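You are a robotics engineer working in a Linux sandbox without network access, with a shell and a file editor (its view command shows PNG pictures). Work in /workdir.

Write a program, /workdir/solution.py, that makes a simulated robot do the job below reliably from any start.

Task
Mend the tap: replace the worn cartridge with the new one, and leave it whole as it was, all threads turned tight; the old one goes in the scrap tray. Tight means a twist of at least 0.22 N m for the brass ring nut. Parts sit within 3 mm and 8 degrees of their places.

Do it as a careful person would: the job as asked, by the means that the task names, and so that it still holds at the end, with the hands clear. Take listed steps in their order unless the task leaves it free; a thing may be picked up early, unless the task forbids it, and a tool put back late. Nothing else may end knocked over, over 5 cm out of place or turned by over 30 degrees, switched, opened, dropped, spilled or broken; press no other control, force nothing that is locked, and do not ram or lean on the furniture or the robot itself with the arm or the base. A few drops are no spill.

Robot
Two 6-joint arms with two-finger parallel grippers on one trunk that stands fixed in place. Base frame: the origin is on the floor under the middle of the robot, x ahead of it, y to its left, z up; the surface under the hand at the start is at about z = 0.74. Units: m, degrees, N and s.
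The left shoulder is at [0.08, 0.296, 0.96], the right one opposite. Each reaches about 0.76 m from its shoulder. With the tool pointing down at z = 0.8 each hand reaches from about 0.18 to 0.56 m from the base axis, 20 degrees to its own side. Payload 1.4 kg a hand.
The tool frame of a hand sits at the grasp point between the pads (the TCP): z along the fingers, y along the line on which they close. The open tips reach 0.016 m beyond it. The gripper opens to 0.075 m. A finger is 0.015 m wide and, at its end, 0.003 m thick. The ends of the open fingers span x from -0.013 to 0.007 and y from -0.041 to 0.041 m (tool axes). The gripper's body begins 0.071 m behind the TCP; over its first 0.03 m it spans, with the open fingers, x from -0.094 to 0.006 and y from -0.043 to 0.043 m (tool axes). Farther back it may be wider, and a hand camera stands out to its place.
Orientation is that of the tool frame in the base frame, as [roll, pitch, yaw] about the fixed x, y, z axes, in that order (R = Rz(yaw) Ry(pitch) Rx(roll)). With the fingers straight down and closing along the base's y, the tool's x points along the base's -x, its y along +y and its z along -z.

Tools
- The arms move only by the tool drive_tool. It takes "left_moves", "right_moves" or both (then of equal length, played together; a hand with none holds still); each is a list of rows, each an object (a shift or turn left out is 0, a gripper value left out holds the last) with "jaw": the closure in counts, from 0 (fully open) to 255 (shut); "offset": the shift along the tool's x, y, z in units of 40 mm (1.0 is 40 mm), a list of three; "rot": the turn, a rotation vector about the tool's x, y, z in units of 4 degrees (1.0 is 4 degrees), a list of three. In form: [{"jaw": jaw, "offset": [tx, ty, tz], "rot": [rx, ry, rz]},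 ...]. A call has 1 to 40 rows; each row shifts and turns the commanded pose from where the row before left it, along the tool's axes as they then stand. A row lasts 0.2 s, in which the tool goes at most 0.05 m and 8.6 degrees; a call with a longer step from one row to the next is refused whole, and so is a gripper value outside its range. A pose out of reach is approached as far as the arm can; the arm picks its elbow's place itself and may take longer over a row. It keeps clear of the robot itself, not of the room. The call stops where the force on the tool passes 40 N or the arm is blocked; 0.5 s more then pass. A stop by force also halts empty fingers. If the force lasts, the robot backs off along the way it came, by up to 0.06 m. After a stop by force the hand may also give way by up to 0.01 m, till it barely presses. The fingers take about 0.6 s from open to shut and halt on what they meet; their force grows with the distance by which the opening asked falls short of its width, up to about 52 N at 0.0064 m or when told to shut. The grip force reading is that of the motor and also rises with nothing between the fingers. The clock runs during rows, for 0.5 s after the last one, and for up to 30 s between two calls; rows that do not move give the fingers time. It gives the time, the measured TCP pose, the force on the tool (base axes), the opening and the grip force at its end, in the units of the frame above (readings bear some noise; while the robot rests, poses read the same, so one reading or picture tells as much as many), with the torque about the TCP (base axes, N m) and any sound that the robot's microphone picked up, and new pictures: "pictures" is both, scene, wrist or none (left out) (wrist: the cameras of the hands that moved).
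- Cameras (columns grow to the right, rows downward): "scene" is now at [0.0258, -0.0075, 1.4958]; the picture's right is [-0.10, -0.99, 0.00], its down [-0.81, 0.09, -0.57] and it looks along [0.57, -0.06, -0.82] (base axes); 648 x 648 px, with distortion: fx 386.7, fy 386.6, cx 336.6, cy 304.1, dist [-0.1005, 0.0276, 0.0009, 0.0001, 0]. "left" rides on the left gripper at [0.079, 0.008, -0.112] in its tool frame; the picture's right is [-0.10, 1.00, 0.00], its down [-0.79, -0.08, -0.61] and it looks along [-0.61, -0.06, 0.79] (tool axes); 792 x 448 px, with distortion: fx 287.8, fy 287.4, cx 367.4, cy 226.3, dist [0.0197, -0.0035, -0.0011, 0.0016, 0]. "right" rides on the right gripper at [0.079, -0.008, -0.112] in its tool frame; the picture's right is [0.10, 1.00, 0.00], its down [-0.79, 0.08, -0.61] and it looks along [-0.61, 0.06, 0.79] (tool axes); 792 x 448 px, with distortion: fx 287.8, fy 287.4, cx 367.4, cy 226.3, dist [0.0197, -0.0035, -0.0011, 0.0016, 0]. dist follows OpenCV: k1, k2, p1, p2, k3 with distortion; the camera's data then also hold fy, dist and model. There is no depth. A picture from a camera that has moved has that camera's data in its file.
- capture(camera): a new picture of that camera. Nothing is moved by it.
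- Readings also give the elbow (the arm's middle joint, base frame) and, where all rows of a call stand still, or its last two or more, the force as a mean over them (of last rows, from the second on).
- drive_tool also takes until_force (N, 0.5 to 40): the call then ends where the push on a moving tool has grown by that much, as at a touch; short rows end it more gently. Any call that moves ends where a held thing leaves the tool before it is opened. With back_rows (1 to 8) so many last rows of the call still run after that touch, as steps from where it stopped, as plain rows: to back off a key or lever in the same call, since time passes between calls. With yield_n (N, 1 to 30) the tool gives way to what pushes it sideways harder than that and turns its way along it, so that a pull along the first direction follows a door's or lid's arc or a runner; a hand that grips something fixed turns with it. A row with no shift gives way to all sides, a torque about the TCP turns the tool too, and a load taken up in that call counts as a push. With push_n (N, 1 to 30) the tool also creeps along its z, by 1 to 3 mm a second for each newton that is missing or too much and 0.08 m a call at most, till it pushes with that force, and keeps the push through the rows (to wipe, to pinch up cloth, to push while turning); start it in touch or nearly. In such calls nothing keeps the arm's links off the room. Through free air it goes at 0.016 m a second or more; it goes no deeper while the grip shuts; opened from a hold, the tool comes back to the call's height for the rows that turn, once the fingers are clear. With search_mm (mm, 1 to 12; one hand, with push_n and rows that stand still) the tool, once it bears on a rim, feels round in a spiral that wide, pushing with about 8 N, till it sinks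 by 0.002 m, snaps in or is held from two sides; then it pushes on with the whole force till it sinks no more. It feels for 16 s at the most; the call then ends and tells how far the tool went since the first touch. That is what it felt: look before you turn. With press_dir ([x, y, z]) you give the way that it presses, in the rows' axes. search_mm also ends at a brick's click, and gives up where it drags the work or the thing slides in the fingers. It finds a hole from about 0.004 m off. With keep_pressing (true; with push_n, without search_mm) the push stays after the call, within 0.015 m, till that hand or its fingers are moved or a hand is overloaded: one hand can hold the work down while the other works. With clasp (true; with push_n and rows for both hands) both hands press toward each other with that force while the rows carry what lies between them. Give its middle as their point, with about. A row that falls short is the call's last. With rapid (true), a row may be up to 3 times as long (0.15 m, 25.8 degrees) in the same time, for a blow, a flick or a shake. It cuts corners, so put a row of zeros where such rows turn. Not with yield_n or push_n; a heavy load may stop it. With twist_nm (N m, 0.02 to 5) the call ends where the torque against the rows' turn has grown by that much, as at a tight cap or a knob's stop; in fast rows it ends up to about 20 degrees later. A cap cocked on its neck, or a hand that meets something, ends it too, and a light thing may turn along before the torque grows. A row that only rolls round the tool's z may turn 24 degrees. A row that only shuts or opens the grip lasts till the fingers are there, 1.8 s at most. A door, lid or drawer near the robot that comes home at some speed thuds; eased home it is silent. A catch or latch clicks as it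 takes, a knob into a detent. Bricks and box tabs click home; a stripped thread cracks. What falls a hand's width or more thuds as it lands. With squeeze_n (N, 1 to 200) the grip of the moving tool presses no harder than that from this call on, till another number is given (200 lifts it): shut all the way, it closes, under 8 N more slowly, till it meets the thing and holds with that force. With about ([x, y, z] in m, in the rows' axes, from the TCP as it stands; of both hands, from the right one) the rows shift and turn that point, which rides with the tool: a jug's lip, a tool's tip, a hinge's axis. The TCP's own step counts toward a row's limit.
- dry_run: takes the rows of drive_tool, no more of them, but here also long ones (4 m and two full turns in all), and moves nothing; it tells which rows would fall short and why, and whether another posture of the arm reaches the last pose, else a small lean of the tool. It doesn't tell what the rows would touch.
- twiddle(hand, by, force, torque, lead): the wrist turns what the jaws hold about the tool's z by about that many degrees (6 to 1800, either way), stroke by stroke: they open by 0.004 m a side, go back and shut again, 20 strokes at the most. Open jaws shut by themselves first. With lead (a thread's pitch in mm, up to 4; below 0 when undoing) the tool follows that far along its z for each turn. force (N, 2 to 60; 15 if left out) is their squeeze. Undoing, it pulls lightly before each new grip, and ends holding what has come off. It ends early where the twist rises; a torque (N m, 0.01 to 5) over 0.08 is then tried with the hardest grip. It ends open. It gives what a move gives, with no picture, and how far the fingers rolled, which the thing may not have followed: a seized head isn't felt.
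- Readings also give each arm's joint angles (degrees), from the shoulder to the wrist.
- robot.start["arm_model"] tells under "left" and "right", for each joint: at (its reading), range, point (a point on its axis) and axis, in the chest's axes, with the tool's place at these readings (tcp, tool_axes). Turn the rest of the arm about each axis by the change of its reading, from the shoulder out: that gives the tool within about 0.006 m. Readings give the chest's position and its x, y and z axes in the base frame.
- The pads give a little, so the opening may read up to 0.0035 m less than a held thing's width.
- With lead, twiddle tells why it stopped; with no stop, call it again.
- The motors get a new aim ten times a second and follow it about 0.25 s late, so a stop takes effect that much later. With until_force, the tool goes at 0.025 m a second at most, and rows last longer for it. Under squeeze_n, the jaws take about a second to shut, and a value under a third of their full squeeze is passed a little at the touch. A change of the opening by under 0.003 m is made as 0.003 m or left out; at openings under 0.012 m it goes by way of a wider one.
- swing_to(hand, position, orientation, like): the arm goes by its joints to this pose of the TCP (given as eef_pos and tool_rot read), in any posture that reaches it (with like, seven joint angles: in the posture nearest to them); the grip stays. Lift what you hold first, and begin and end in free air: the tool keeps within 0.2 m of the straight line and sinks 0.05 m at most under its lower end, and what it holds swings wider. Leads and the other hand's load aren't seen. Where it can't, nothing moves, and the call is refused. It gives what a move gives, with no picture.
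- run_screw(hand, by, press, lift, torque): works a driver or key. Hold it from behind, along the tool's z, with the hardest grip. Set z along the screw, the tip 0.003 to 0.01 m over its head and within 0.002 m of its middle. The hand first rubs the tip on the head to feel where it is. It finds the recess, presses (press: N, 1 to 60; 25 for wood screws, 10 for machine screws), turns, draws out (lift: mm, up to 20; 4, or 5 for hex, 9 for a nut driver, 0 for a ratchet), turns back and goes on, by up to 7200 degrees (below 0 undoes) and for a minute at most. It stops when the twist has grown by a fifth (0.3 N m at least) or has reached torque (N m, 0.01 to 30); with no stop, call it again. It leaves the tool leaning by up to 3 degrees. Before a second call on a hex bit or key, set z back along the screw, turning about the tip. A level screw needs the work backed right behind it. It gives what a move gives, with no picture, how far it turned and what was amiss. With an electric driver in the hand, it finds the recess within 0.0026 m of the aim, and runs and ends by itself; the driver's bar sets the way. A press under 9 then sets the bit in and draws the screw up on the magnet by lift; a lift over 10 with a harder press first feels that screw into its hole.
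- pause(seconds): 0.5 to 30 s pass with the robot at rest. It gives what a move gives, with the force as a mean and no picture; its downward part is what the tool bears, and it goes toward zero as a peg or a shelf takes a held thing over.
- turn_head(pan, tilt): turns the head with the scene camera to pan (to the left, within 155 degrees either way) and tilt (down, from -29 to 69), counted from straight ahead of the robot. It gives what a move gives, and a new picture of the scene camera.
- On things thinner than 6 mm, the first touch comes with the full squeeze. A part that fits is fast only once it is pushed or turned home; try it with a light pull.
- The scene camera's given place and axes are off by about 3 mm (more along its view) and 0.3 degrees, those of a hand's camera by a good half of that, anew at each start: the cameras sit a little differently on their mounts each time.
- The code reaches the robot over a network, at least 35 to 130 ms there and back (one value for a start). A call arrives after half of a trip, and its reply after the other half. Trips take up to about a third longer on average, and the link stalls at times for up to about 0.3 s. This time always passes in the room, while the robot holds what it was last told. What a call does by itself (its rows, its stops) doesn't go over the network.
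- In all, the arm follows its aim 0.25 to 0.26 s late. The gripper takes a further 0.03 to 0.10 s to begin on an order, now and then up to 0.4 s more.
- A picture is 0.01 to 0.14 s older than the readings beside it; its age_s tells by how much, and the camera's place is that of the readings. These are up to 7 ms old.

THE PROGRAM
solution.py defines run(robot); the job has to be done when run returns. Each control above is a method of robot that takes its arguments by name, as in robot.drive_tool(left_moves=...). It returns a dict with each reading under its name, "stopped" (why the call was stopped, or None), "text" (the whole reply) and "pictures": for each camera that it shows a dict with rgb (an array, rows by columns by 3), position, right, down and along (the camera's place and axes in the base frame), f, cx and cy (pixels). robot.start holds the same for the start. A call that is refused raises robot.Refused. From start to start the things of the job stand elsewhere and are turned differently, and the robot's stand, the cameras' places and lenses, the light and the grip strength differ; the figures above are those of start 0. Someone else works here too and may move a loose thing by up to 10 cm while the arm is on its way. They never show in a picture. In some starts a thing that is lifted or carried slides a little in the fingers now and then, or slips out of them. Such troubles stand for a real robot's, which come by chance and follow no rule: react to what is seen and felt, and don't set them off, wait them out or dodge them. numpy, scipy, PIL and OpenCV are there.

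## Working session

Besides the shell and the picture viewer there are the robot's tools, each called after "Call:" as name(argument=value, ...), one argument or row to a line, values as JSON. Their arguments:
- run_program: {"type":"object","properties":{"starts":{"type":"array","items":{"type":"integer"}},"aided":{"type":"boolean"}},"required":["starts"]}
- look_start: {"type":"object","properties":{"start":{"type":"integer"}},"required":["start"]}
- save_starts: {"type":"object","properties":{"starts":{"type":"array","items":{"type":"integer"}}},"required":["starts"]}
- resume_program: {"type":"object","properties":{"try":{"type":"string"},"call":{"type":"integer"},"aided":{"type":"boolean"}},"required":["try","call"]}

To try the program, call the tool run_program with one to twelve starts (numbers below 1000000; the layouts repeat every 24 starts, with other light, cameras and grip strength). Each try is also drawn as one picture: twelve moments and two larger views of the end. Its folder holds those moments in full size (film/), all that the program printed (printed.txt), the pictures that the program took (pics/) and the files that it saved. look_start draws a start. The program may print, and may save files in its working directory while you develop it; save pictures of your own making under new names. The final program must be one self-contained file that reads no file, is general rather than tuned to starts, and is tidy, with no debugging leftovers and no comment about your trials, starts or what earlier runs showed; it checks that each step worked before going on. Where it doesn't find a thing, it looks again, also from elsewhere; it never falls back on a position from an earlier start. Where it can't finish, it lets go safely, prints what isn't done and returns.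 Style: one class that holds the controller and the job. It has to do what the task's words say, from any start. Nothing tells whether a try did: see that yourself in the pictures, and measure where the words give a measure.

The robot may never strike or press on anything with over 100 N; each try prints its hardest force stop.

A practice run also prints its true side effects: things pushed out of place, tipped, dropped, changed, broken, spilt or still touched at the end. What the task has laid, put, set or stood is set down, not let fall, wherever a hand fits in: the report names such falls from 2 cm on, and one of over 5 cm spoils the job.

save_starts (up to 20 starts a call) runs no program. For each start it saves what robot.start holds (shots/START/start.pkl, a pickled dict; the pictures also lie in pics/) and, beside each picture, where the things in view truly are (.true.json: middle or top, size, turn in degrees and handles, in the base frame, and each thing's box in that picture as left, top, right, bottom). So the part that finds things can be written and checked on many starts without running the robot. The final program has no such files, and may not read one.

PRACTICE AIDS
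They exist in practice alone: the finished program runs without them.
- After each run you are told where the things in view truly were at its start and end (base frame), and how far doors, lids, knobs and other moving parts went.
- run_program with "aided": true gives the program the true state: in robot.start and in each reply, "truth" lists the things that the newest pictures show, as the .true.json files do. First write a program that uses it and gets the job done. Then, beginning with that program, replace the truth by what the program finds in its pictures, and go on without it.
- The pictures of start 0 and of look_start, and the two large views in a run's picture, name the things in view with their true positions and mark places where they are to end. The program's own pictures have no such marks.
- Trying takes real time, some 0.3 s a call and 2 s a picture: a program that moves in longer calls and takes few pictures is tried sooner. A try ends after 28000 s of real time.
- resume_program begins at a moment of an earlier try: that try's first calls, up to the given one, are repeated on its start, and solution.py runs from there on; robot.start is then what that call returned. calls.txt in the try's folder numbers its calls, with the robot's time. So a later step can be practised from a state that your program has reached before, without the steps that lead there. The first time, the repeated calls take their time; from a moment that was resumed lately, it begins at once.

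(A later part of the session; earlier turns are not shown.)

```bash
cd /workdir; cat src/d_control.py
```

```text
# ---------------------------------------------------------------- the robot and its job
# What is estimated of each arm: joint offsets, their drifting part, a shift of the whole arm,
# and the camera's error on its mount (shift, turn).
OFFSETS, DRIFT, SHIFT, MOUNT = slice(0, 6), slice(6, 12), slice(12, 15), slice(15, 21)
ERROR_SPREAD = np.r_[0.8, 0.8, 0.8, 4.5, 1.5, 3.5, 0.1, 0.15, 0.2, 0.3, 0.3, 0.3,
                     [20 * MM] * 3, [1.5 * MM] * 3, [0.4] * 3]
HOME = np.array([95.0, 0.0, 85.0, 85.0, 0.0, 0.0])      # swung out to the arm's own side
HEADINGS = np.arange(-180, 180, 10.0)[:, None]          # grips are chosen on this grid
TILTS = np.arange(-15, 51, 5.0)
HOVER = 75 * MM                                         # above a grip: for looking and carrying
CELL = 5 * MM                                           # of the map of the table
IMPOSSIBLE = 10.0                                       # the cost of a grip that can't be made
PATIENCE = 6                                            # setbacks in one step before giving up
TIGHT = 0.45                                            # N m as read, which includes the wrist's friction


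class TapMender:
    """Drives the two arms by what their cameras see, and mends the tap.

    A step that did not work raises RuntimeError and is tried again from the state it left.
    """

    def __init__(self, robot):
        self.robot = robot
        self.arms = [self.new_arm("left", 1), self.new_arm("right", -1)]
        self.main = None
        self.tap, self.tray = tap_model(), tray_model()
        self.lever, self.dome, self.nut = lever_model(), dome_model(), nut_model()
        self.worn = cartridge_model("worn cartridge", "brown", keyed=False)
        self.new = cartridge_model("new cartridge", "blue", keyed=True)
        self.parts = [self.lever, self.dome, self.nut, self.worn, self.new]
        self.platform = thing("robot's platform", [], 0, 0, [(0, 120, 430, 0, 130)])
        self.platform.p = np.array([0.047, 0, TABLE])
        self.clutter = None
        self.spots = np.zeros((0, 3))
        self.nut_undone = 0.0
        self.key_missed = []

    # ------------------------------------------------------------ an arm's state

    def new_arm(self, name, side):
        start = self.robot.start
        arm = Record(name=name, side=side, base=np.array(start["chest position"]) + [0.06, 0.3 * side, 0],
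                     errors=np.zeros(len(ERROR_SPREAD)), doubt=np.diag(ERROR_SPREAD ** 2),
                     q=None, part=None, hold=None, taken=None, calibrated=False, heard="")
        self.read(arm, start)
        arm.aim = arm.motor
        p, R = forward(arm.base, arm.motor)
        place, axes = camera_of(start["pictures"][name])
        arm.mount = R.T @ (place - p), R.T @ axes
        return arm

    def read(self, arm, reply):
        R = Rotation.from_euler("xyz", reply[f"{arm.name}_tool_rot"], degrees=True).as_matrix()
        self.track(arm, np.array(reply[f"{arm.name}_eef_pos"]), R)
        arm.opening = reply[f"{arm.name}_width"]
        arm.wrench = np.r_[reply[f"{arm.name}_ft_force"], reply[f"{arm.name}_wrist_torque"]]
        arm.stopped = reply["stopped"]
        arm.heard += "".join(line for line in reply["text"].splitlines() if line.startswith("heard"))

    @staticmethod
    def track(arm, p, R):
        """Take in the pose that the motors read; what was learnt of the drift fades as they move."""
        arm.motor = inverse(arm.base, p, R)
        before = arm.motor if arm.q is None else arm.q
        arm.q = np.clip(before, arm.motor - BACKLASH, arm.motor + BACKLASH)
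        kept = np.ones(len(arm.errors))
        kept[DRIFT] = np.exp(-0.02 - length(arm.q - before) / 60)
        arm.errors = arm.errors * kept
        arm.doubt = arm.doubt * np.outer(kept, kept) + np.diag((1 - kept ** 2) * ERROR_SPREAD ** 2)

    @staticmethod
    def tool(arm, q=None, errors=None):
        """Where the tool truly is, as far as the arm's errors are known."""
        q = arm.q if q is None else q
        errors = arm.errors if errors is None else errors
        return forward(arm.base + errors[SHIFT], q + errors[OFFSETS] + errors[DRIFT])

    @staticmethod
    def joints(arm, p, R):
        return inverse(arm.base + arm.errors[SHIFT], p, R) - arm.errors[OFFSETS] - arm.errors[DRIFT]

    def reach(self, arm, p, R):
        """Joints for a pose; where it is out of reach, the tool leans outward as little as will do."""
        leans = np.arange(0, 40, 0.25)[:, None] * unit(np.cross(p - arm.base, UP))
        options = self.joints(arm, p, to_matrix(leans) @ R)
        return np.clip(options[np.argmax(np.minimum(slack(options), 0))], JOINT_LOW, JOINT_HIGH)

    def camera(self, arm, errors=None):
        errors = arm.errors if errors is None else errors
        p, R = self.tool(arm, errors=errors)
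        place, axes = nudged(*arm.mount, errors[MOUNT])
        return p + R @ place, R @ axes

    def held_pose(self, arm):
        p, R = self.tool(arm)
        return p + R @ arm.hold[0], R @ arm.hold[1]

    @staticmethod
    def jacobian(arm):
        """The tool's shift (m) and turn (rad) per radian of each joint."""
        p, R = forward(arm.base, arm.motor)
        columns = [difference(*forward(arm.base, arm.motor + 0.01 * e), p, R) / 0.01 for e in np.eye(6)]
        return np.transpose(columns) * np.repeat([np.degrees(1), 1], 3)[:, None]

    # ------------------------------------------------------------ moving

    def send(self, arm, aims, opening=None, rest=0, **options):
        """Set the fingers, if an opening is given, then lead the arm's aim through these joints."""
        rows = [] if opening is None else [{"jaw": int(round(255 * (1 - min(opening / OPEN, 1))))}]
        for aim in aims:
            step = difference(*forward(arm.base, aim), *forward(arm.base, arm.aim))
            count = int(max(length(step[:3]) / 0.047, length(step[3:]) / 8.3)) + 1
            p, R = forward(arm.base, np.linspace(arm.aim, aim, count + 1))
            rows += [{"offset": (R[i].T @ (p[i + 1] - p[i]) / 0.04).tolist(),
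                      "rot": (to_vector(R[i].T @ R[i + 1]) / 4).tolist()} for i in range(count)]
            arm.aim = aim
        rows += [{}] * rest
        for first in range(0, len(rows), 40):
            self.read(arm, self.robot.drive_tool(**{f"{arm.name}_moves": rows[first:first + 40]}, **options))
            if arm.stopped:
                arm.aim = arm.motor
                break
        if arm.part and arm.opening < arm.part.width - 8 * MM:
            self.lose(arm)

    def follow(self, arm, path, free=True, load=0.0, **options):
        """Run through joint positions, one a row, aiming ahead of each by the joints' friction.

        After a move in free air the lead is known to equal the friction, which corrects the
        account that is kept of the aim.
        """
        start, lead, aims = arm.q, arm.aim - arm.q, []
        spring = self.spring(arm, load)
        if load:
            lead = np.clip(lead - spring, -FRICTION, FRICTION)
        for before, q in zip([start, *path], path):
            way = np.sign(q - before)
            grown = way * np.minimum(way * (lead + 4 * (q - before)), FRICTION)
            lead = np.where(way * lead < FRICTION, np.where(way == 0, lead, grown), lead)
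            aims.append(q + lead + spring)
        self.send(arm, aims, **options)
        if free and not arm.stopped:
            way = np.sign(arm.q - start)
            last = np.sign(path[-1] - [start, *path][len(path) // 2])
            sliding = (abs(arm.q - start) > 0.35) & (last == way) & (way * lead > 0.99 * FRICTION)
            lead = arm.aim - arm.q
            arm.aim = arm.q + np.clip(lead - 0.6 * sliding * (lead - way * FRICTION), -1.15 * FRICTION, 1.15 * FRICTION)

    def paced(self, arm, path, stride, turn):
        """A fine joint path resampled into rows of at most this length and turn, eased at both ends."""
        p, R = forward(arm.base, path)
        cost = np.maximum(length(np.diff(p, axis=0)) / stride, length(to_vector(R[1:] @ R[:-1].transpose(0, 2, 1))) / turn)
        run = np.r_[0, np.cumsum(cost + 1e-9)]
        u = np.linspace(0, 1, int(np.ceil(1.15 * run[-1])) + 1)[1:]
        at = run[-1] * (u - 0.15 * np.sin(2 * np.pi * u) / (2 * np.pi))
        return np.stack([np.interp(at, run, joint) for joint in path.T], -1)

    def glide(self, arm, p, R, stride=0.02, **options):
        """Move the tool along a straight line."""
        p0, R0 = self.tool(arm)
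        step = difference(p, R, p0, R0)
        count = int(max(length(step[:3]) / 0.01, length(step[3:]) / 4)) + 1
        path = [arm.q] + [self.reach(arm, *nudged(p0, R0, u * step)) for u in np.arange(1, count + 1) / count]
        self.follow(arm, self.paced(arm, np.array(path), stride, 6), **options)

    def settle(self, arm, p, R, tolerance=1 * MM, tries=5):
        """Bring the tool to a pose and creep up on it; tells whether it got there."""
        for _ in range(tries):
            error = difference(*self.tool(arm), *self.tool(arm, self.reach(arm, p, R)))
            if length(error * [1, 1, 0.5, 0, 0, 0]) < tolerance and length(error[3:]) < tolerance / MM:
                return True
            self.glide(arm, p, R)
        return False

    def travel(self, arm, goal, opening=None):
        """Go to joint positions through free air, arching over whatever is in the way."""
        u = np.linspace(0, 1, 41)[:, None]
        direct = arm.q + (goal - arm.q) * (3 * u ** 2 - 2 * u ** 3)
        arches = np.array([0, 3, 6, 10, 15, 22, 30])
        paths = direct - arches[:, None, None] * np.sin(np.pi * u) * np.eye(6)[1]
        room = self.clearance(self.hand_points(arm, arm.opening), *self.tool(arm, paths))
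        path = paths[np.argmax(np.minimum(room, 0.04).mean(1) - 2e-5 * arches)]
        self.follow(arm, self.paced(arm, path, 0.04, 7.8), opening=opening, rest=1)
        if arm.stopped:
            raise RuntimeError(f"the {arm.name} arm was stopped on its way")

    def rise(self, arm, height):
        """Lift the tool straight up to a height above the table."""
        p, R = self.tool(arm)
        if p[Z] < TABLE + height:
            self.glide(arm, np.r_[p[:2], TABLE + height], R)

    def go_home(self, arm):
        home = HOME * [arm.side, 1, 1, 1, 1, 1]
        if length(arm.q - home) > 5:
            self.travel(arm, home)

    def spring(self, arm, newtons):
        """By how much the joints' aim has to lead for the tool to bear down (or pull up) with a force.

        A pull is aimed straight up, so that the hand doesn't jump sideways as the part comes free.
        """
        J = self.jacobian(arm)[:3]
        force = np.linalg.solve(J / STIFFNESS @ J.T, UP) if newtons < 0 else UP
        return -np.degrees(J.T @ force / STIFFNESS) * newtons / force[Z]

    def push(self, arm, newtons):
        aim = np.clip(arm.motor + self.spring(arm, newtons), JOINT_LOW - 1, JOINT_HIGH + 1)
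        self.send(arm, np.linspace(arm.aim, aim, 3)[1:], rest=1)

    def relax(self, arm):
        self.send(arm, [arm.q + np.clip(arm.aim - arm.q, -FRICTION / 2, FRICTION / 2)])

    def sink(self, arm, p, R, step=3 * MM):
        """Lower the tool in steps to a pose beneath it; tells whether it got there unhindered."""
        stalls = 0
        while stalls < 3:
            height = self.tool(arm)[0][Z]
            if height < p[Z] + 1 * MM:
                return True
            self.follow(arm, [self.reach(arm, np.r_[p[:2], height - step], R)], free=False)
            stalled = height - self.tool(arm)[0][Z] < 0.3 * step
            stalls = stalls + 1 + (arm.wrench[Z] > 5.5) if stalled else 0
        return False

    # ------------------------------------------------------------ room to move in

    def things(self):
        return [item for item in (self.tap, self.tray, self.platform, *self.parts)
                if item.p is not None and item.where != "hand"]

    def distance(self, points, spare=None):
        """How far points are from the nearest thing, counting the room beneath it as taken.

        Things that stand at the spared place don't count.
        """
        room = np.full(points.shape[:-1], 1.0)
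        if self.clutter:
            x, y, z = np.moveaxis(points - self.clutter.corner, -1, 0)
            cell = tuple(np.clip(np.rint([x / CELL, y / CELL]), 0, len(self.clutter.top) - 1).astype(int))
            room = np.maximum(self.clutter.aside[cell] - CELL, z - self.clutter.top[cell])
        for item in self.things():
            x, y, z = np.moveaxis((points - item.p) @ spin(Z, item.yaw), -1, 0)
            if item is self.tap:
                along = np.clip(x, *SPOUT[[0, -1], X])
                over = np.maximum(z - np.interp(along, SPOUT[:-1, X], SPOUT[:-1, Z]), 0)
                room = np.minimum(room, np.sqrt((x - along) ** 2 + y ** 2 + over ** 2) - SPOUT_RADIUS)
            if spare is None or length((item.p - spare)[:2]) > 0.01:
                for middle, half_length, half_width, radius, top in item.bulk:
                    aside = np.hypot(np.maximum(abs(x - middle) - half_length, 0), np.maximum(abs(y) - half_width, 0))
                    room = np.minimum(room, np.maximum(aside - radius, z - top))
        return room

    def clearance(self, points, p, R, spare=None):
        """For each tool pose, how near these points of the hand come to a thing or the table."""
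        world = np.asarray(p)[..., None, :] + points @ np.swapaxes(R, -1, -2)
        return np.minimum(self.distance(world, spare), world[..., Z] - TABLE + 0.015).min(-1)

    @staticmethod
    def hand_points(arm, opening):
        points = [*hand_solids(opening), WRIST]
        if arm.part:
            points += [arm.hold[0] + box @ arm.hold[1].T for box in boxes(arm.part)]
        return np.concatenate(points)

    @staticmethod
    def gape(part):
        """The opening with which the fingers come to a part and leave it."""
        return min(part.width + 24 * MM, OPEN)

    def grip_costs(self, arm, part, foot, lift=0.03, spare=None):
        """How awkward it is to hold a part at a place and lift it, for every heading and tilt."""
        p, R = foot + part.grip * UP, pointing(HEADINGS, TILTS)
        low, high = self.joints(arm, p, R), self.joints(arm, p + lift * UP, R)
        spare = np.minimum(slack(low), slack(high))
        bend = np.minimum(low, high)[..., 2]
        room = self.clearance(self.hand_points(arm, self.gape(part)), p, R, foot if spare is None else spare)
        return (0.02 * abs(TILTS - 5) + 0.002 * abs(low[..., 5]) + 0.03 * np.maximum(30 - bend, 0)
                + 0.1 * np.maximum(6 - spare, 0) + 100 * np.maximum(0.02 - room, 0)
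                + IMPOSSIBLE * ((spare < 0) | (room < 3 * MM)))

    @staticmethod
    def cheapest(costs):
        i, j = np.unravel_index(np.argmin(costs), costs.shape)
        return HEADINGS[i, 0], TILTS[j]
```

```bash
cd /workdir/src; cat c_vision.py e_look.py
```

```text
# ---------------------------------------------------------------- pictures
# Colours are told apart by log(R/G) and log(B/G), counted from those of the table top.

TONES = {
    "table": lambda red, blue: np.hypot(red, blue) < 0.12,
    "grey": lambda red, blue: np.hypot(red - 0.19, blue - 0.16) < 0.12,
    "pale": lambda red, blue: (red > 0.08) & (blue - red < 0.55),
    "plate": lambda red, blue: (abs(red - 0.24) < 0.14) & (abs(blue + 0.18) < 0.23),
    "brown": lambda red, blue: np.hypot(red - 0.45, blue + 0.22) < 0.24,
    "brass": lambda red, blue: (blue < -0.35) & (abs(red - 0.45) < 0.35),
    "blue": lambda red, blue: blue - red > 0.55,
    "red": lambda red, blue: red > 0.8,
}
PROBE = 2.5         # pixels from an edge at which the tones on its two sides are read
SPACING = 5.0       # pixels between the points of an outline


def make_view(picture, p=None, R=None):
    """A picture prepared for measuring, seen from the given camera pose or its own."""
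    if p is None:
        p, R = camera_of(picture)
    rgb = picture["rgb"].astype(np.float32)
    soft = np.log(cv2.GaussianBlur(rgb, (0, 0), 0.8) + 4)
    red, blue = soft[..., 0] - soft[..., 1], soft[..., 2] - soft[..., 1]
    green = np.where(soft[..., 1] > np.log(40), -np.maximum(red, blue), -1)
    table = green >= 0.6 * max(np.percentile(green, 93), 0) if green.max() > 0 else green == green.max()
    return Record(p=p, R=R, rgb=rgb, red=red - np.median(red[table]), blue=blue - np.median(blue[table]),
                  focal=np.array([picture["f"], picture.get("fy", picture["f"])]),
                  centre=np.array([picture["cx"], picture["cy"]]), dist=picture.get("dist", [0] * 5),
                  open=np.ones(rgb.shape[:2], np.uint8), floor=0.0, tones={})


def camera_of(picture):
    axes = np.array([picture["right"], picture["down"], picture["along"]], float).T
    return np.array(picture["position"], float), Rotation.from_matrix(axes).as_matrix()


def tone(view, name):
    """Where a tone shows (or, with "not", any other), as a map of ones and zeros."""
    if name not in view.tones:
        found = TONES[name.split()[-1]](view.red, view.blue)
        view.tones[name] = ((found != name.startswith("not")) * view.open).astype(np.float32)
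    return view.tones[name]


def flatten(view, points):
    local = (points - view.p) @ view.R
    return local[..., :2] / np.maximum(local[..., 2:], 0.01)


def project(view, points):
    x, y = np.moveaxis(np.clip(flatten(view, points), -2.5, 2.5), -1, 0)
    k1, k2, p1, p2, k3 = view.dist
    r2 = np.minimum(x * x + y * y, 3.0)
    gain = 1 + r2 * (k1 + r2 * (k2 + r2 * k3))
    bent = [x * gain + 2 * p1 * x * y + p2 * (r2 + 2 * x * x), y * gain + p1 * (r2 + 2 * y * y) + 2 * p2 * x * y]
    return np.stack(bent, -1) * view.focal + view.centre


def sample(image, pixels):
    """Image values at sub-pixel places; zero outside the picture."""
    rows = np.asarray(pixels, np.float32).reshape(len(pixels), -1, 2)
    return cv2.remap(image, rows, None, cv2.INTER_LINEAR).reshape(np.shape(pixels)[:-1] + image.shape[2:])


def blank(view, points, margin=3):
    """Leave out the part of a view that a convex thing covers."""
    hull = cv2.convexHull(np.rint(project(view, points)).astype(np.int32))
    cv2.fillConvexPoly(view.open, hull, 0)
    cv2.polylines(view.open, [hull], True, 0, 2 * margin)
    view.tones.clear()


def outline(view, shape, p, R):
    """For each solid of a shape at a pose: the visible points of its outline and their normals."""
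    hulls = []
    for body in shape:
        points = p + body.points @ R.T
        if body.faces is None or unit((view.p - p)[:2]) @ (R @ body.faces)[:2] > 0.1:
            flat = flatten(view, points).astype(np.float32)
            order = cv2.convexHull(flat, returnPoints=False)[:, 0]
            hulls.append((body, points[order], flat[order]))
    pieces = []
    for body, corners, flat in hulls:
        if body.tone is None or len(corners) < 3:
            continue
        ring = np.r_[corners, corners[:1]]
        run = np.r_[0, np.cumsum(length(np.diff(np.r_[flat, flat[:1]], axis=0)))] * view.focal[0]
        count = int(np.clip(run[-1] / SPACING, 12, 120))
        at = (np.arange(count) + 0.5) * run[-1] / count
        points, ahead, behind = (np.stack([np.interp(at + d, run, c) for c in ring.T], -1) for d in (0, 1, -1))
        pixels = project(view, points)
        normals = unit(project(view, ahead) - project(view, behind))[:, ::-1] * [1, -1]
        seen = (sample(view.open, pixels) > 0) & (points[:, Z] > view.floor)
        for other, _, cover in hulls:
            if other is not body and other.layer >= body.layer:
                sides = unit(np.roll(cover, -1, 0) - cover)[:, ::-1] * [1, -1]
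                outside = (flatten(view, points) @ sides.T - (cover * sides).sum(1)).max(1)
                seen &= outside * view.focal[0] > 1
        if seen.any():
            skirt = np.maximum(((project(view, points - body.skirt * UP) - pixels) * normals).sum(1), 0)
            pieces.append(Record(body=body, points=points[seen], pixels=pixels[seen], normals=normals[seen],
                                 skirt=skirt[seen]))
    return pieces


def agreement(view, piece, pixels, probe=PROBE):
    """How well the tones on both sides of an outline's points fit, were they at these pixels."""
    inside = pixels - probe * piece.normals[:, None]
    outside = pixels + (probe + piece.skirt)[:, None, None] * piece.normals[:, None]
    return sample(tone(view, piece.body.tone), inside) * sample(tone(view, piece.body.around), outside)


def find_edges(view, piece, reach):
    """For an outline's points: how far out along the normal the edge lies, and whether there is one."""
    steps = np.arange(-reach - 1.5, reach + 1.6, 0.5)
    line = piece.pixels[:, None] + steps[:, None] * piece.normals[:, None]
    along = piece.normals[:, None, ::-1] * [1, -1]
    profile = sum(sample(view.rgb, line + k * along) for k in (-1, 0, 1)) / 3
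    slope = ndimage.convolve1d(length(profile[:, 2:] - profile[:, :-2]), [0.25, 0.5, 0.25], axis=1)
    steps, line = steps[2:-2], line[:, 2:-2]
    before, here, after = slope[:, :-2], slope[:, 1:-1], slope[:, 2:]
    peaks = (here >= before) & (here >= after) & (here > 2.5) & (agreement(view, piece, line) > 0.5)
    best = np.argmax(peaks * np.sqrt(here) * np.exp(-0.5 * (steps / reach) ** 2), axis=1)
    before, here, after, found = (a[np.arange(len(best)), best] for a in (before, here, after, peaks))
    return steps[best] + 0.25 * (before - after) / np.minimum(before - 2 * here + after, -1e-6), found


def fit(view, shape, p, R, spread, start=np.zeros(6), reaches=(6, 4, 3, 2)):
    """Fit a shape's outline to a view, given the covariance of its pose about (p, R).

    Returns the change of pose, its covariance, the number of points that lie on an edge and
    their share of all visible ones.
    """
    x, doubt, hits, prior = start, spread, np.zeros(1), np.linalg.inv(spread)
    for reach in reaches:
        origin, axes = nudged(p, R, x)
        pieces = outline(view, shape, origin, axes)
        if not pieces:
            break
        points, pixels, normals = (np.concatenate([getattr(piece, key) for piece in pieces])
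                                   for key in ("points", "pixels", "normals"))
        offsets, found = map(np.concatenate, zip(*(find_edges(view, piece, reach) for piece in pieces)))
        pull = np.stack([((project(view, points + 1e-5 * e) - pixels) * normals).sum(1) / 1e-5
                         for e in np.eye(3)], -1)
        slopes = np.c_[pull, np.radians(np.cross(points - origin, pull))]
        step = np.zeros(6)
        for tolerance in (reach, reach / 2, reach / 3):
            weights = found / (1 + ((offsets - slopes @ step) / tolerance) ** 2) / (0.4 * reach) ** 2
            doubt = np.linalg.inv(prior + slopes.T @ (slopes * weights[:, None]))
            step = doubt @ (slopes.T @ (offsets * weights) - prior @ x)
        x, hits = x + step, found & (abs(offsets - slopes @ step) < 1.2)
    return Record(x=x, doubt=doubt, hits=int(hits.sum()), share=hits.mean())


def match(view, shape, p, R, yaws, reach):
    """The pose near (p, R), turned by one of these yaws and shifted by up to so many pixels, that suits best."""
    step = max(1.5, reach / 15)
    span = np.arange(-reach, reach + 0.1, step)
    shifts = np.stack(np.meshgrid(span, span), -1).reshape(-1, 2)
    best, pose = -np.inf, (p, R)
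    for yaw in yaws:
        axes = spin(Z, yaw) @ R
        pieces = outline(view, shape, p, axes)
        if pieces:
            scores = sum((agreement(view, piece, piece.pixels[:, None] + shifts, max(PROBE, step)) - 0.3).sum(0)
                         for piece in pieces)
            scores += ndimage.uniform_filter(scores.reshape(len(span), -1), 3, mode="nearest").ravel()
            if scores.max() > best:
                middle = np.concatenate([piece.points for piece in pieces]).mean(0)
                slopes = (project(view, middle + 1e-4 * np.eye(3)[:2]) - project(view, middle)).T / 1e-4
                best, pose = scores.max(), (p + np.r_[np.linalg.lstsq(slopes, shifts[scores.argmax()], rcond=None)[0], 0], axes)
    return pose


def find_key(view, p, R=np.eye(3)):
    """The bearing, in the axes R, of the pale key on the blue cartridge at p; None if it doesn't show."""
    bearings = bearing((view.p - p) @ R) + np.arange(-60, 61, 2)
    side = apply(spin(Z, bearings)[:, None], block((17.5,), (0,), range(13, 26, 3)) * MM)
    pale, blue = (sample(tone(view, name), project(view, p + side @ R.T)).mean(1) for name in ("pale", "blue"))
    apart = abs(bearings[:, None] - bearings)
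    key, flanks = apart < 13, (apart > 19) & (apart < 41)
    scores = (key @ pale / key.sum(1)) * (flanks @ blue / flanks.sum(1))
    return bearings[scores > scores.max() - 0.03].mean() if scores.max() > 0.35 else None


def table_grid(centre, radius, step, height=0.0):
    span = np.arange(-radius, radius + step / 2, step)
    return np.stack(np.broadcast_arrays(centre[X] + span[:, None], centre[Y] + span, TABLE + height), -1)


def patches(view, item, near, radius, count=4):
    """Places on the table near a point where a patch of a thing's tone and size shows."""
    grid = table_grid(near, radius + 3 * item.radius, item.radius / 6, item.waist)
    shown = sample(tone(view, item.shape[0].tone), project(view, grid))
    strength = cv2.GaussianBlur(shown, (0, 0), 3.5) - cv2.GaussianBlur(shown, (0, 0), 9)
    peaks = (strength == ndimage.maximum_filter(strength, 9)) & (strength > 0.05)
    peaks &= length((grid - near)[..., :2]) < radius + item.radius
    return grid[peaks][np.argsort(-strength[peaks])[:count]] - item.waist * UP


def reaches_for(pixels):
    """Narrowing search widths for edges that may lie so many pixels off at first."""
    return np.geomspace(np.clip(pixels, 3, 14), 2, 4 if pixels < 8 else 6)


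def model_error(view, item, p):
    """Covariance of the pose error that a slightly wrong size or outline of a model causes."""
    waist = item.waist * UP
    small = item.radius < 0.04
    columns = [np.r_[(p + waist - view.p) * (0.01 if small else 0.002), 0, 0, 0]]
    columns += [np.r_[np.radians(np.cross(waist, axis)), axis] * (2.0 if small else 0.1) for axis in np.eye(3)[:2]]
    return np.transpose(columns) @ columns

    # ------------------------------------------------------------ looking

    def snap(self, arm):
        """A view from the arm's camera, without the hand itself."""
        picture = self.robot.capture(camera=arm.name)["pictures"][arm.name]
        place, axes = camera_of(picture)
        R = axes @ arm.mount[1].T
        self.track(arm, place - R @ arm.mount[0], R)
        view = make_view(picture, *self.camera(arm))
        p, R = self.tool(arm)
        for points in hand_solids(arm.opening):
            blank(view, p + points @ R.T)
        return view

    def sway(self, arm, p):
        """How a thing at p seems to move in the arm's pictures, per unit of each of the arm's errors."""
        place, axes = self.camera(arm)
        columns = []
        for step in np.diag(ERROR_SPREAD * 1e-3):
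            there, turned = self.camera(arm, arm.errors + step)
            back = axes @ turned.T
            columns.append(difference(place + back @ (p - there), back, p, np.eye(3)) / step.sum())
        return np.transpose(columns)

    def learn(self, arm, view, sway, spread, result):
        """Kalman update of the arm's errors from a fit whose prior covariance was spread."""
        gain = arm.doubt @ sway.T @ np.linalg.inv(spread)
        arm.errors = arm.errors + gain @ result.x
        arm.doubt = arm.doubt - gain @ (spread - result.doubt) @ gain.T
        view.p, view.R = self.camera(arm)

    def sight_tap(self, arm, view):
        """Correct what is known of the arm by the tap's plate, which never moves; tells if it showed."""
        tap = self.tap
        p, R = tap.p, spin(Z, tap.yaw)
        doubt = arm.doubt
        for _ in range(1 if arm.calibrated else 2):
            arm.doubt, sway = doubt, self.sway(arm, p)
            spread = sway @ doubt @ sway.T + model_error(view, tap, p)
            pixels = 3 * np.sqrt(spread[X, X] + spread[Y, Y]) * view.focal[0] / length(p - view.p)
            yaws = [0] if arm.calibrated else np.arange(-12, 13, 4)
            start = difference(*match(view, tap.shape, p, R, yaws, pixels + 6), p, R)
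            result = fit(view, tap.shape, p, R, spread, start, reaches_for(pixels / 2))
            if result.hits < 35 or result.share < 0.5 or result.x @ np.linalg.solve(spread, result.x) > 60:
                return False
            self.learn(arm, view, sway, spread, result)
        arm.calibrated = True
        return True

    def blank_spout(self, view, margin):
        for stretch in tubes(self.tap.p + SPOUT @ spin(Z, self.tap.yaw).T, SPOUT_RADIUS):
            blank(view, stretch, margin)

    def sight_thing(self, view, item, near, radius, arm=None):
        """Find a thing that stands on the table, and note its pose; tells if it showed.

        It is looked for within a radius of a place or, with no radius, about its noted pose.
        """
        if arm:
            self.blank_spout(view, margin=2)
        free = np.diag([0.02, 0.02, 0, 0, 0, 10]) ** 2
        yaws = np.arange(0, item.period or 1, 10) if radius else [item.yaw]
        best = None
        for p in patches(view, item, near, radius) if radius else [near]:
            size = item.radius * view.focal[0] / length(p - view.p)
            p, R = match(view, item.shape, p, np.eye(3), yaws, 0.6 * size + 2)
            sway = self.sway(arm, p) if arm else None
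            spread = free + model_error(view, item, p) + (sway @ arm.doubt @ sway.T if arm else 1e-8 * np.eye(6))
            result = fit(view, item.shape, p, R, spread, reaches=reaches_for(size / 6))
            key = find_key(view, p + result.x[:3]) if item is self.new else 0.0
            if key:
                R = spin(Z, key)
                result = fit(view, item.shape, p, R, spread, np.r_[result.x[:3], 0, 0, 0], (3, 2, 2))
            score = result.share ** 2 * np.sqrt(result.hits)
            if result.share > (0.55 if arm else 0.35) and result.hits >= size / 3 + 5 and (not best or score > best[0]):
                best = score, nudged(p, R, free @ np.linalg.solve(spread, result.x)), sway, spread, result, key
        if not best:
            return False
        _, (item.p, R), sway, spread, result, key = best
        if key is None:
            self.guess_key(view)
        else:
            item.yaw = bearing(R[:, X])
        if arm:
            self.learn(arm, view, sway, spread, result)
        return True

    def guess_key(self, view):
        """Where the new cartridge's key doesn't show, it must point away from the views that missed it."""
        self.key_missed = self.key_missed[-2:] + [bearing(view.p - self.new.p)]
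        if abs(wrap(self.new.yaw - self.key_missed[-1])) < 50:
            self.new.yaw = HEADINGS[np.argmax(abs(wrap(HEADINGS - self.key_missed)).min(1)), 0]

    def sight_held(self, arm, view):
        """Measure how the held part sits in the fingers, starting from how it was taken; tells if it showed."""
        part = arm.part
        place, axes = self.tool(arm)
        p, R = place + axes @ arm.taken[0], axes @ arm.taken[1]
        frame = np.kron(np.eye(2), axes)
        spread = frame @ np.diag([3 * MM, 1 * MM, 3 * MM, 0.3, 0.7, 3.0]) ** 2 @ frame.T
        result = fit(view, part.shape, p, R, spread, difference(*self.held_pose(arm), p, R), reaches_for(8))
        found = result.share > 0.45 and result.hits >= 15
        if found:
            p, R = nudged(p, R, result.x)
            arm.hold = axes.T @ (p - place), axes.T @ R
        p, R = self.held_pose(arm)
        if part is self.new:
            key = find_key(view, p, R)
            found = found and key is not None and abs(wrap(key)) < 15
        for box in boxes(part):
            blank(view, p + box @ R.T)
        return found

    def height_over_seat(self, part):
        """How far a part on the tap stands above its seat; infinite if it doesn't show there."""
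        view = self.snap(self.main)
        self.sight_tap(self.main, view)
        if part is self.new:
            view.floor = TABLE + part.rim
        p, yaw = self.seat(part)
        spread = np.diag([0.3 * MM, 0.3 * MM, 5 * MM, 0.2, 0.2, 4]) ** 2
        result = fit(view, part.shape, p, spin(Z, yaw), spread, reaches=reaches_for(8))
        return result.x[Z] if result.share > 0.35 else np.inf

    def look(self, arm):
        """Take a picture near the tap; tells if both the plate and any held part showed."""
        view = self.snap(arm)
        held = not arm.part or self.sight_held(arm, view)
        return self.sight_tap(arm, view) and held

    def go_to_see(self, arm, target, distance, turn=0.0):
        """Bring a place into the clear part of the arm's picture, the hand turned so far on the wrist."""
        distances = distance + np.arange(0, 0.21, 0.04)[:, None, None]
        R = pointing(HEADINGS, TILTS)
        p = target - apply(R, arm.mount[0] + distances[..., None] * (spin(Y, -19) @ UP))
        q = self.joints(arm, p, R)
        room = self.clearance(self.hand_points(arm, OPEN), p, R)
        costs = (5 * distances + 0.02 * abs(TILTS) + 0.02 * abs(wrap(HEADINGS - q[..., 0] - turn))
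                 + IMPOSSIBLE * ((slack(q) < 1) | (room < 0.045)))
        if costs.min() > IMPOSSIBLE:
            return False
        self.travel(arm, q[np.unravel_index(np.argmin(costs), costs.shape)])
        return True

    def calibrate(self, arm, views):
        """Learn the arm's errors from so many views of the tap's plate."""
        for turn in (0, -55, 55, -25, 25):
            if views and self.go_to_see(arm, self.tap.p, 0.32, turn):
                views -= self.sight_tap(arm, self.snap(arm))
        return views == 0

    # ------------------------------------------------------------ the survey

    def scene_views(self):
        """Views of the head camera with the arms out of the way, from one head pose after another."""
        self.withdraw()
        pan = self.robot.start["head pan, tilt"][0]
        for turn, tilt in ((0, 54), (-35, 50), (35, 50), (-70, 45), (70, 45), (0, 68), (0, 35)):
            reply = self.robot.turn_head(pan=float(np.clip(pan + turn, -150, 150)), tilt=tilt)
            yield make_view(reply["pictures"]["scene"])

    def sight_spout(self, view):
        """The plate looks alike from both ends; the spout, a bar with table beside it, tells its front."""
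        lines = np.linspace(*SPOUT[:2], 20)[8:] + np.array([(0, 0, 0), (0, 0.03, 0), (0, -0.03, 0)])[:, None]
        shown = []
        for turn in (0, 180):
            bare = sample(tone(view, "table"), project(view, self.tap.p + lines @ spin(Z, self.tap.yaw + turn).T))
            shown.append(np.mean((1 - bare[0]) * bare[1:].max(0)))
        self.tap.yaw += 180 * np.argmax(shown)
        return max(shown) > min(shown) + 0.3

    def survey(self):
        """Find the tap, the tray and the new cartridge, and map the table."""
        missing = [self.tap, self.tray, self.new]
        mapped = None
        for view in self.scene_views():
            for item in list(missing):
                found = self.sight_thing(view, item, np.array([0.3, 0, TABLE]), 0.75)
                if found and (item is not self.tap or self.sight_spout(view)):
                    missing = [other for other in missing if other is not item]
                    mapped = view if item is self.tap else mapped
            if not missing:
                break
        if missing:
            raise RuntimeError(f"the {missing[0].name} is nowhere to be seen")
        for part in (self.lever, self.dome, self.nut, self.worn):
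            self.note_seated(part)
        self.map_table(mapped)
        self.main = min(self.arms, key=lambda arm: length((self.tap.p - arm.base)[:2]))

    def map_table(self, view):
        """Note the free spots on the table, and as clutter whatever else stands on it."""
        grid = table_grid(self.tap.p, 0.8, CELL)
        pixels = project(view, grid)
        bare = ndimage.binary_closing(sample(tone(view, "table"), pixels) > 0.5, iterations=2)
        labels, _ = ndimage.label(bare)
        bare = labels == np.argmax(np.bincount(labels[bare]))
        self.spots = grid[::3, ::3][ndimage.distance_transform_edt(bare)[::3, ::3] * CELL > 0.05]
        self.blank_spout(view, margin=8)
        for item in self.things():
            for box in boxes(item):
                blank(view, item.p + box @ spin(Z, item.yaw).T, margin=6)
        for arm in self.arms:
            for link in arm_solids(arm.base, arm.motor):
                blank(view, link)
        edge = cv2.convexHull(np.argwhere(bare)[:, ::-1].astype(np.int32))
        top = ndimage.binary_erosion(cv2.fillConvexPoly(np.zeros(bare.shape, np.uint8), edge, 1), iterations=3)
        labels, count = ndimage.label(ndimage.binary_opening(top & ~bare & (sample(view.open, pixels) > 0)))
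        if count:
            # A thing can be no taller than the stretch of table that it hides allows.
            near, far, _, _ = ndimage.extrema(length((grid - view.p)[..., :2]), labels, np.arange(count + 1))
            heights = 1.3 * (view.p[Z] - TABLE) * (1 - near / far)
            aside, nearest = ndimage.distance_transform_edt(labels == 0, CELL, return_indices=True)
            self.clutter = Record(corner=grid[0, 0], aside=aside, top=heights[labels[tuple(nearest)]])
```

```bash
cd /workdir/src; sed -n 1,290p f_job.py
```

```text
    # ------------------------------------------------------------ picking and placing

    def seat(self, part):
        """Where a part's foot is on the tap, and the bearing of its lever arm or key there."""
        return self.tap.p + part.seat * UP, self.tap.yaw + (0 if part is self.lever else KEY_SLOT)

    def note_seated(self, part):
        part.p, part.yaw = self.seat(part)
        part.where = "tap"

    def tool_for(self, arm, foot, R):
        """The tool pose that gives the held part this pose."""
        axes = R @ arm.hold[1].T
        return foot - axes @ arm.hold[0], axes

    def grasp(self, arm, part):
        """Shut the fingers on a part at its noted pose, and check that they hold it."""
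        self.send(arm, [], opening=0, rest=1)
        if abs(arm.opening - part.width) > 3.5 * MM:
            self.send(arm, [], opening=self.gape(part))
            if part.where == "tap" and self.height_over_seat(part) == np.inf:
                part.where = "lost"
            raise RuntimeError(f"the fingers missed the {part.name}")
        p, R = self.tool(arm)
        arm.hold = arm.taken = R.T @ (part.p - p) * [1, 0, 1], R.T @ spin(Z, part.yaw)
        arm.part = part
        if part.where == "table":
            part.where, self.key_missed = "hand", []

    def release(self, arm, where):
        part = arm.part
        self.relax(arm)
        part.p, R = self.held_pose(arm)
        part.yaw, part.where, arm.part = bearing(R[:, X]), where, None
        self.send(arm, [], opening=self.gape(part))
        if where == "tap":
            self.note_seated(part)
        else:
            part.p[Z] = TABLE

    def lose(self, arm):
        part, arm.part = arm.part, None
        if part.where == "hand":
            part.p, part.where = np.r_[self.tool(arm)[0][:2], TABLE], "lost"
        raise RuntimeError(f"the {part.name} slipped out of the fingers")

    def find(self, arm, item):
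        """Find a thing again: from where the hand is (then True is returned), from elsewhere, or by the head."""
        def seen(radius):
            view = self.snap(arm)
            if arm.part:
                self.sight_held(arm, view)
            if length(self.tool(arm)[0] - self.tap.p) < 0.22:
                self.sight_tap(arm, view)
            return self.sight_thing(view, item, item.p, radius, arm)

        if seen(0.13):
            return True
        if not (any(self.go_to_see(arm, item.p, 0.3, turn) and seen(0.22) for turn in (0, 60, -60, 100, -100))
                or any(self.sight_thing(view, item, self.tap.p, 0.8) for view in self.scene_views())):
            raise RuntimeError(f"the {item.name} is nowhere to be seen")
        return False

    def pick(self, arm, part, onward):
        """Take a part from the table; onward() gives the cost of each grip for what is to follow.

        Tells whether it was taken, which it isn't if, seen from near by, no grip suits.
        """
        def grip(height=0.0):
            return part.p + (part.grip + height) * UP - 1.5 * MM * R[:, X]

        hovered = None
        for _ in range(6):
            costs = self.grip_costs(arm, part, part.p) + onward()
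            R = pointing(*self.cheapest(costs))
            if costs.min() > IMPOSSIBLE:
                return False
            if hovered and length(grip() - hovered[0]) < 0.025 and length(to_vector(R @ hovered[1].T)) < 30:
                break
            hovered = grip(), R
            self.travel(arm, self.reach(arm, grip(HOVER), R), self.gape(part))
            in_view = self.find(arm, part)
        else:
            return False
        if not in_view:
            self.travel(arm, self.reach(arm, grip(HOVER), R))
        self.settle(arm, grip(part.bulk[:, 4].max() - part.grip + 0.025), R, 2.5 * MM)
        expected = part.p
        seen = self.sight_thing(self.snap(arm), part, part.p, 0, arm)
        if length(part.p - expected) > 0.01 or not (seen or self.distance(expected + 0.07 * UP, expected) < 0.04):
            self.rise(arm, part.grip + HOVER)
            raise RuntimeError(f"the {part.name} is no longer where it was")
        self.settle(arm, grip(), R, 1.5 * MM)
        self.sight_thing(self.snap(arm), part, part.p, 0, arm)
        self.settle(arm, grip(), R)
        self.grasp(arm, part)
        self.draw_away(arm)
        self.rise(arm, part.grip + HOVER)
        self.sight_held(arm, self.snap(arm))
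        return True

    def draw_away(self, arm):
        """Where the held part stands close to something, shift it aside before it is lifted."""
        p, R = self.tool(arm)
        shifts = np.r_[[(0, 0, 4)], drum(10, 4)[::4]] * MM
        room = self.clearance(self.hand_points(arm, arm.opening), p + shifts, R)
        if room[0] < 6 * MM:
            self.glide(arm, p + shifts[np.argmax(room)], R)

    def hold_costs(self, arm, foot, spare=None):
        """How awkward it is to stand the held part at a place, for every heading; and its poses there."""
        upright = arm.hold[1][:, Z]
        tilt = np.degrees(np.arctan2(-upright[X], -upright[Z]))
        costs = self.grip_costs(arm, arm.part, foot, spare=spare)[:, np.argmin(abs(TILTS - tilt))]
        return costs, HEADINGS[:, 0] + bearing(pointing(0, tilt) @ arm.hold[1][:, X])

    def set_down(self, arm, foot, yaw, where="table"):
        """Lower the held part until what is beneath bears it, let go and lift the hand."""
        p, R = self.tool_for(arm, foot, spin(Z, yaw))
        self.settle(arm, p + 6 * MM * UP, R, 2 * MM, tries=3)
        if self.sink(arm, p - 20 * MM * UP, R):
            raise RuntimeError(f"nothing bears the {arm.part.name}")
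        height = arm.part.grip + HOVER
        self.release(arm, where)
        self.rise(arm, height)

    def is_bare(self, arm, spot):
        view = self.snap(arm)
        self.sight_held(arm, view)
        pixels = project(view, table_grid(spot, 0.04, 4 * MM))
        return sample(tone(view, "not table"), pixels).mean() < 0.06

    def park(self, arm, taker, facing=None):
        """Stand the held part on a free spot that suits the arm which will take it from there.

        With facing, the part's key is to point that way from the taker's line of reach.
        """
        for _ in range(5):
            spots = self.spots[self.distance(self.spots) > 0.06]
            reach = {a.name: length((spots - a.base)[:, :2]) for a in self.arms}
            effort = (abs(reach[arm.name] - 0.36) + abs(reach[taker.name] - 0.36)
                      + 3 * np.maximum(0.10 - self.distance(spots), 0))
            if taker is arm:
                effort += 0.7 * length(spots - self.tap.p) + 0.5 * np.maximum(0.6 - np.max(list(reach.values()), 0), 0)
            choices = []
            for index in np.argsort(effort)[:90:6]:
                costs, yaws = self.hold_costs(arm, spots[index])
                if facing is not None:
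                    costs = costs + 0.03 * np.maximum(abs(wrap(yaws - bearing(spots[index] - taker.base) - facing)) - 20, 0)
                choices.append((costs.min() + 5 * effort[index], index, yaws[costs.argmin()]))
            cost, index, yaw = min(choices)
            spot = spots[index]
            self.travel(arm, self.reach(arm, *self.tool_for(arm, spot + HOVER * UP, spin(Z, yaw))))
            if self.is_bare(arm, spot):
                return self.set_down(arm, spot, yaw)
            self.spots = self.spots[length(self.spots - spot) > 0.05]
        raise RuntimeError(f"there is no free spot for the {arm.part.name}")

    def use(self, arm):
        """Get the other arm out of the way, and let this one learn its errors if it hasn't yet."""
        for other in self.arms:
            if other is not arm:
                self.go_home(other)
        if not arm.calibrated:
            self.calibrate(arm, 1)

    def fetch(self, part, takers, onward, facing=None):
        """Have one of these arms hold a part with a grip that suits onward(arm).

        Where none can, the part is first moved to a handier spot, by whichever arm gets at it.
        """
        for _ in range(5):
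            best = lambda arm: (self.grip_costs(arm, part, part.p) + onward(arm)).min()
            taker = min(takers, key=best)
            if best(taker) < IMPOSSIBLE:
                self.use(taker)
                if self.pick(taker, part, lambda: onward(taker)):
                    return taker
                continue
            taker = min(takers, key=lambda arm: onward(arm).min())
            mover = min(self.arms, key=lambda arm: self.grip_costs(arm, part, part.p).min() + 2 * (arm is not taker))
            self.use(mover)
            if self.pick(mover, part, lambda: self.turning_costs(mover, part, facing)):
                self.park(mover, taker, facing)
        raise RuntimeError(f"no grip suits the {part.name}")

    def turning_costs(self, arm, part, facing):
        """What each grip costs for standing a part down again with its key facing a given way."""
        if facing is None:
            return 0
        roll = abs(wrap(HEADINGS - part.yaw + facing))
        return 0.02 * np.maximum(roll - 70, 0) + 1.0 * (abs(np.sin(np.radians(HEADINGS - part.yaw))) > 0.8)

    # ------------------------------------------------------------ work on the tap

    def tap_costs(self, part):
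        """What each grip costs for taking a part off the tap or putting it on, as it will point there."""
        foot, yaw = self.seat(part)
        costs = self.grip_costs(self.main, part, foot, lift=part.clear - part.seat)
        turn = np.radians(HEADINGS - yaw)
        if part is self.lever:
            return costs + IMPOSSIBLE * ((abs(np.sin(turn)) > 0.6) | (np.cos(turn) < 0)) + abs(np.sin(turn))
        if part is self.new:
            return costs + IMPOSSIBLE * (np.cos(turn) > -0.7) + abs(np.sin(turn))
        if part is self.nut:
            ahead = abs(wrap(HEADINGS[:, 0] - bearing(foot - self.main.base))) < 90
            return costs + self.grip_costs(self.main, part, foot, lift=6 * MM)[ahead].max(0)
        return costs

    def onward_to_tap(self, part):
        """The same costs, counted by the grip on the part as it stands on the table."""
        costs = self.tap_costs(part)
        if not part.period:
            return costs.min(0)
        return np.roll(costs, round(wrap(part.yaw - self.seat(part)[1]) / 10), axis=0)

    def go_over_tap(self, p, R, opening=None):
        """Travel to a pose from which the tap is worked on, and look."""
        arm = self.main
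        self.travel(arm, self.reach(arm, p, R), opening)
        self.look(arm)

    def servo(self, p, R, tolerance=1 * MM):
        """Bring the open hand to a pose at the tap, checking by the plate."""
        for _ in range(3):
            self.settle(self.main, p, R, tolerance)
            if self.look(self.main) and length(self.tool(self.main)[0] - p) < 1.5 * tolerance:
                return
        if length(self.tool(self.main)[0] - p) > 5 * MM:
            raise RuntimeError("the hand can't be brought to the tap")

    def pull_off(self, part):
        """Take hold of a push-fitted part and pull, harder and harder, till it comes off."""
        arm = self.main
        R = pointing(*self.cheapest(self.tap_costs(part)))
        p = part.p + part.grip * UP - 1.5 * MM * R[:, X]
        self.go_over_tap(self.tap.p + OVER_TAP * UP, R, self.gape(part))
        self.servo(p, R)
        self.grasp(arm, part)
        self.look(arm)
        for newtons in (8, 12, 15, 18, 21, 24, 27, 31, 35, 39):
            self.push(arm, -newtons)
            if self.tool(arm)[0][Z] > p[Z] + 12 * MM:
                return self.lift_clear(p, R)
        self.release(arm, "tap")
        raise RuntimeError(f"the {part.name} doesn't come off")

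    def lift_clear(self, p, R):
        """Lift the held part, now free, off the tap; p and R are the tool's pose at the seat."""
        arm = self.main
        arm.part.where = "hand"
        self.relax(arm)
        self.glide(arm, p + (arm.part.clear - arm.part.seat + 8 * MM) * UP, R, stride=0.012)
        self.look(arm)

    def nut_pose(self, heading, tilt):
        R = pointing(heading, tilt)
        height = self.nut.seat + THREAD_PITCH * self.nut_undone / 360
        return self.tap.p + (height + self.nut.grip) * UP - 1.5 * MM * R[:, X], R

    def wind(self, start, end, tilt, turn=7.8, **options):
        """Turn the hand about the tap's axis from one heading to another."""
        arm = self.main
        path = [arm.q] + [self.reach(arm, *self.nut_pose(heading, tilt)) for heading in np.linspace(start, end, 30)[1:]]
        self.follow(arm, self.paced(arm, np.array(path), 0.01, turn), free=not arm.part, **options)

    def heading(self, arm):
        """The hand's heading, counted within half a turn of the arm's swing."""
        return arm.q[0] + wrap(bearing(self.tool(arm)[1][:, Y]) - 90 - arm.q[0])

    def stroke_ends(self):
        swing = bearing(self.tap.p - self.main.base)
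        return swing - 95, swing + 95

    def grip_nut(self, heading):
        """Take hold of the nut on its thread with the hand at this heading; returns the hand's tilt."""
        arm, nut = self.main, self.nut
        tilt = self.cheapest(self.tap_costs(nut))[1]
        p, R = self.nut_pose(heading, tilt)
        if length(self.tool(arm)[0] - p) > 0.015:
            self.go_over_tap(self.tap.p + OVER_TAP * UP, R, OPEN)
            self.settle(arm, p, R, 2 * MM)
        else:
            self.wind(self.heading(arm), heading, tilt)
        self.look(arm)
        self.settle(arm, p, R, 1.5 * MM, tries=3)
        nut.p = self.tap.p + (p[Z] - TABLE - nut.grip) * UP
        self.grasp(arm, nut)
        return tilt
```

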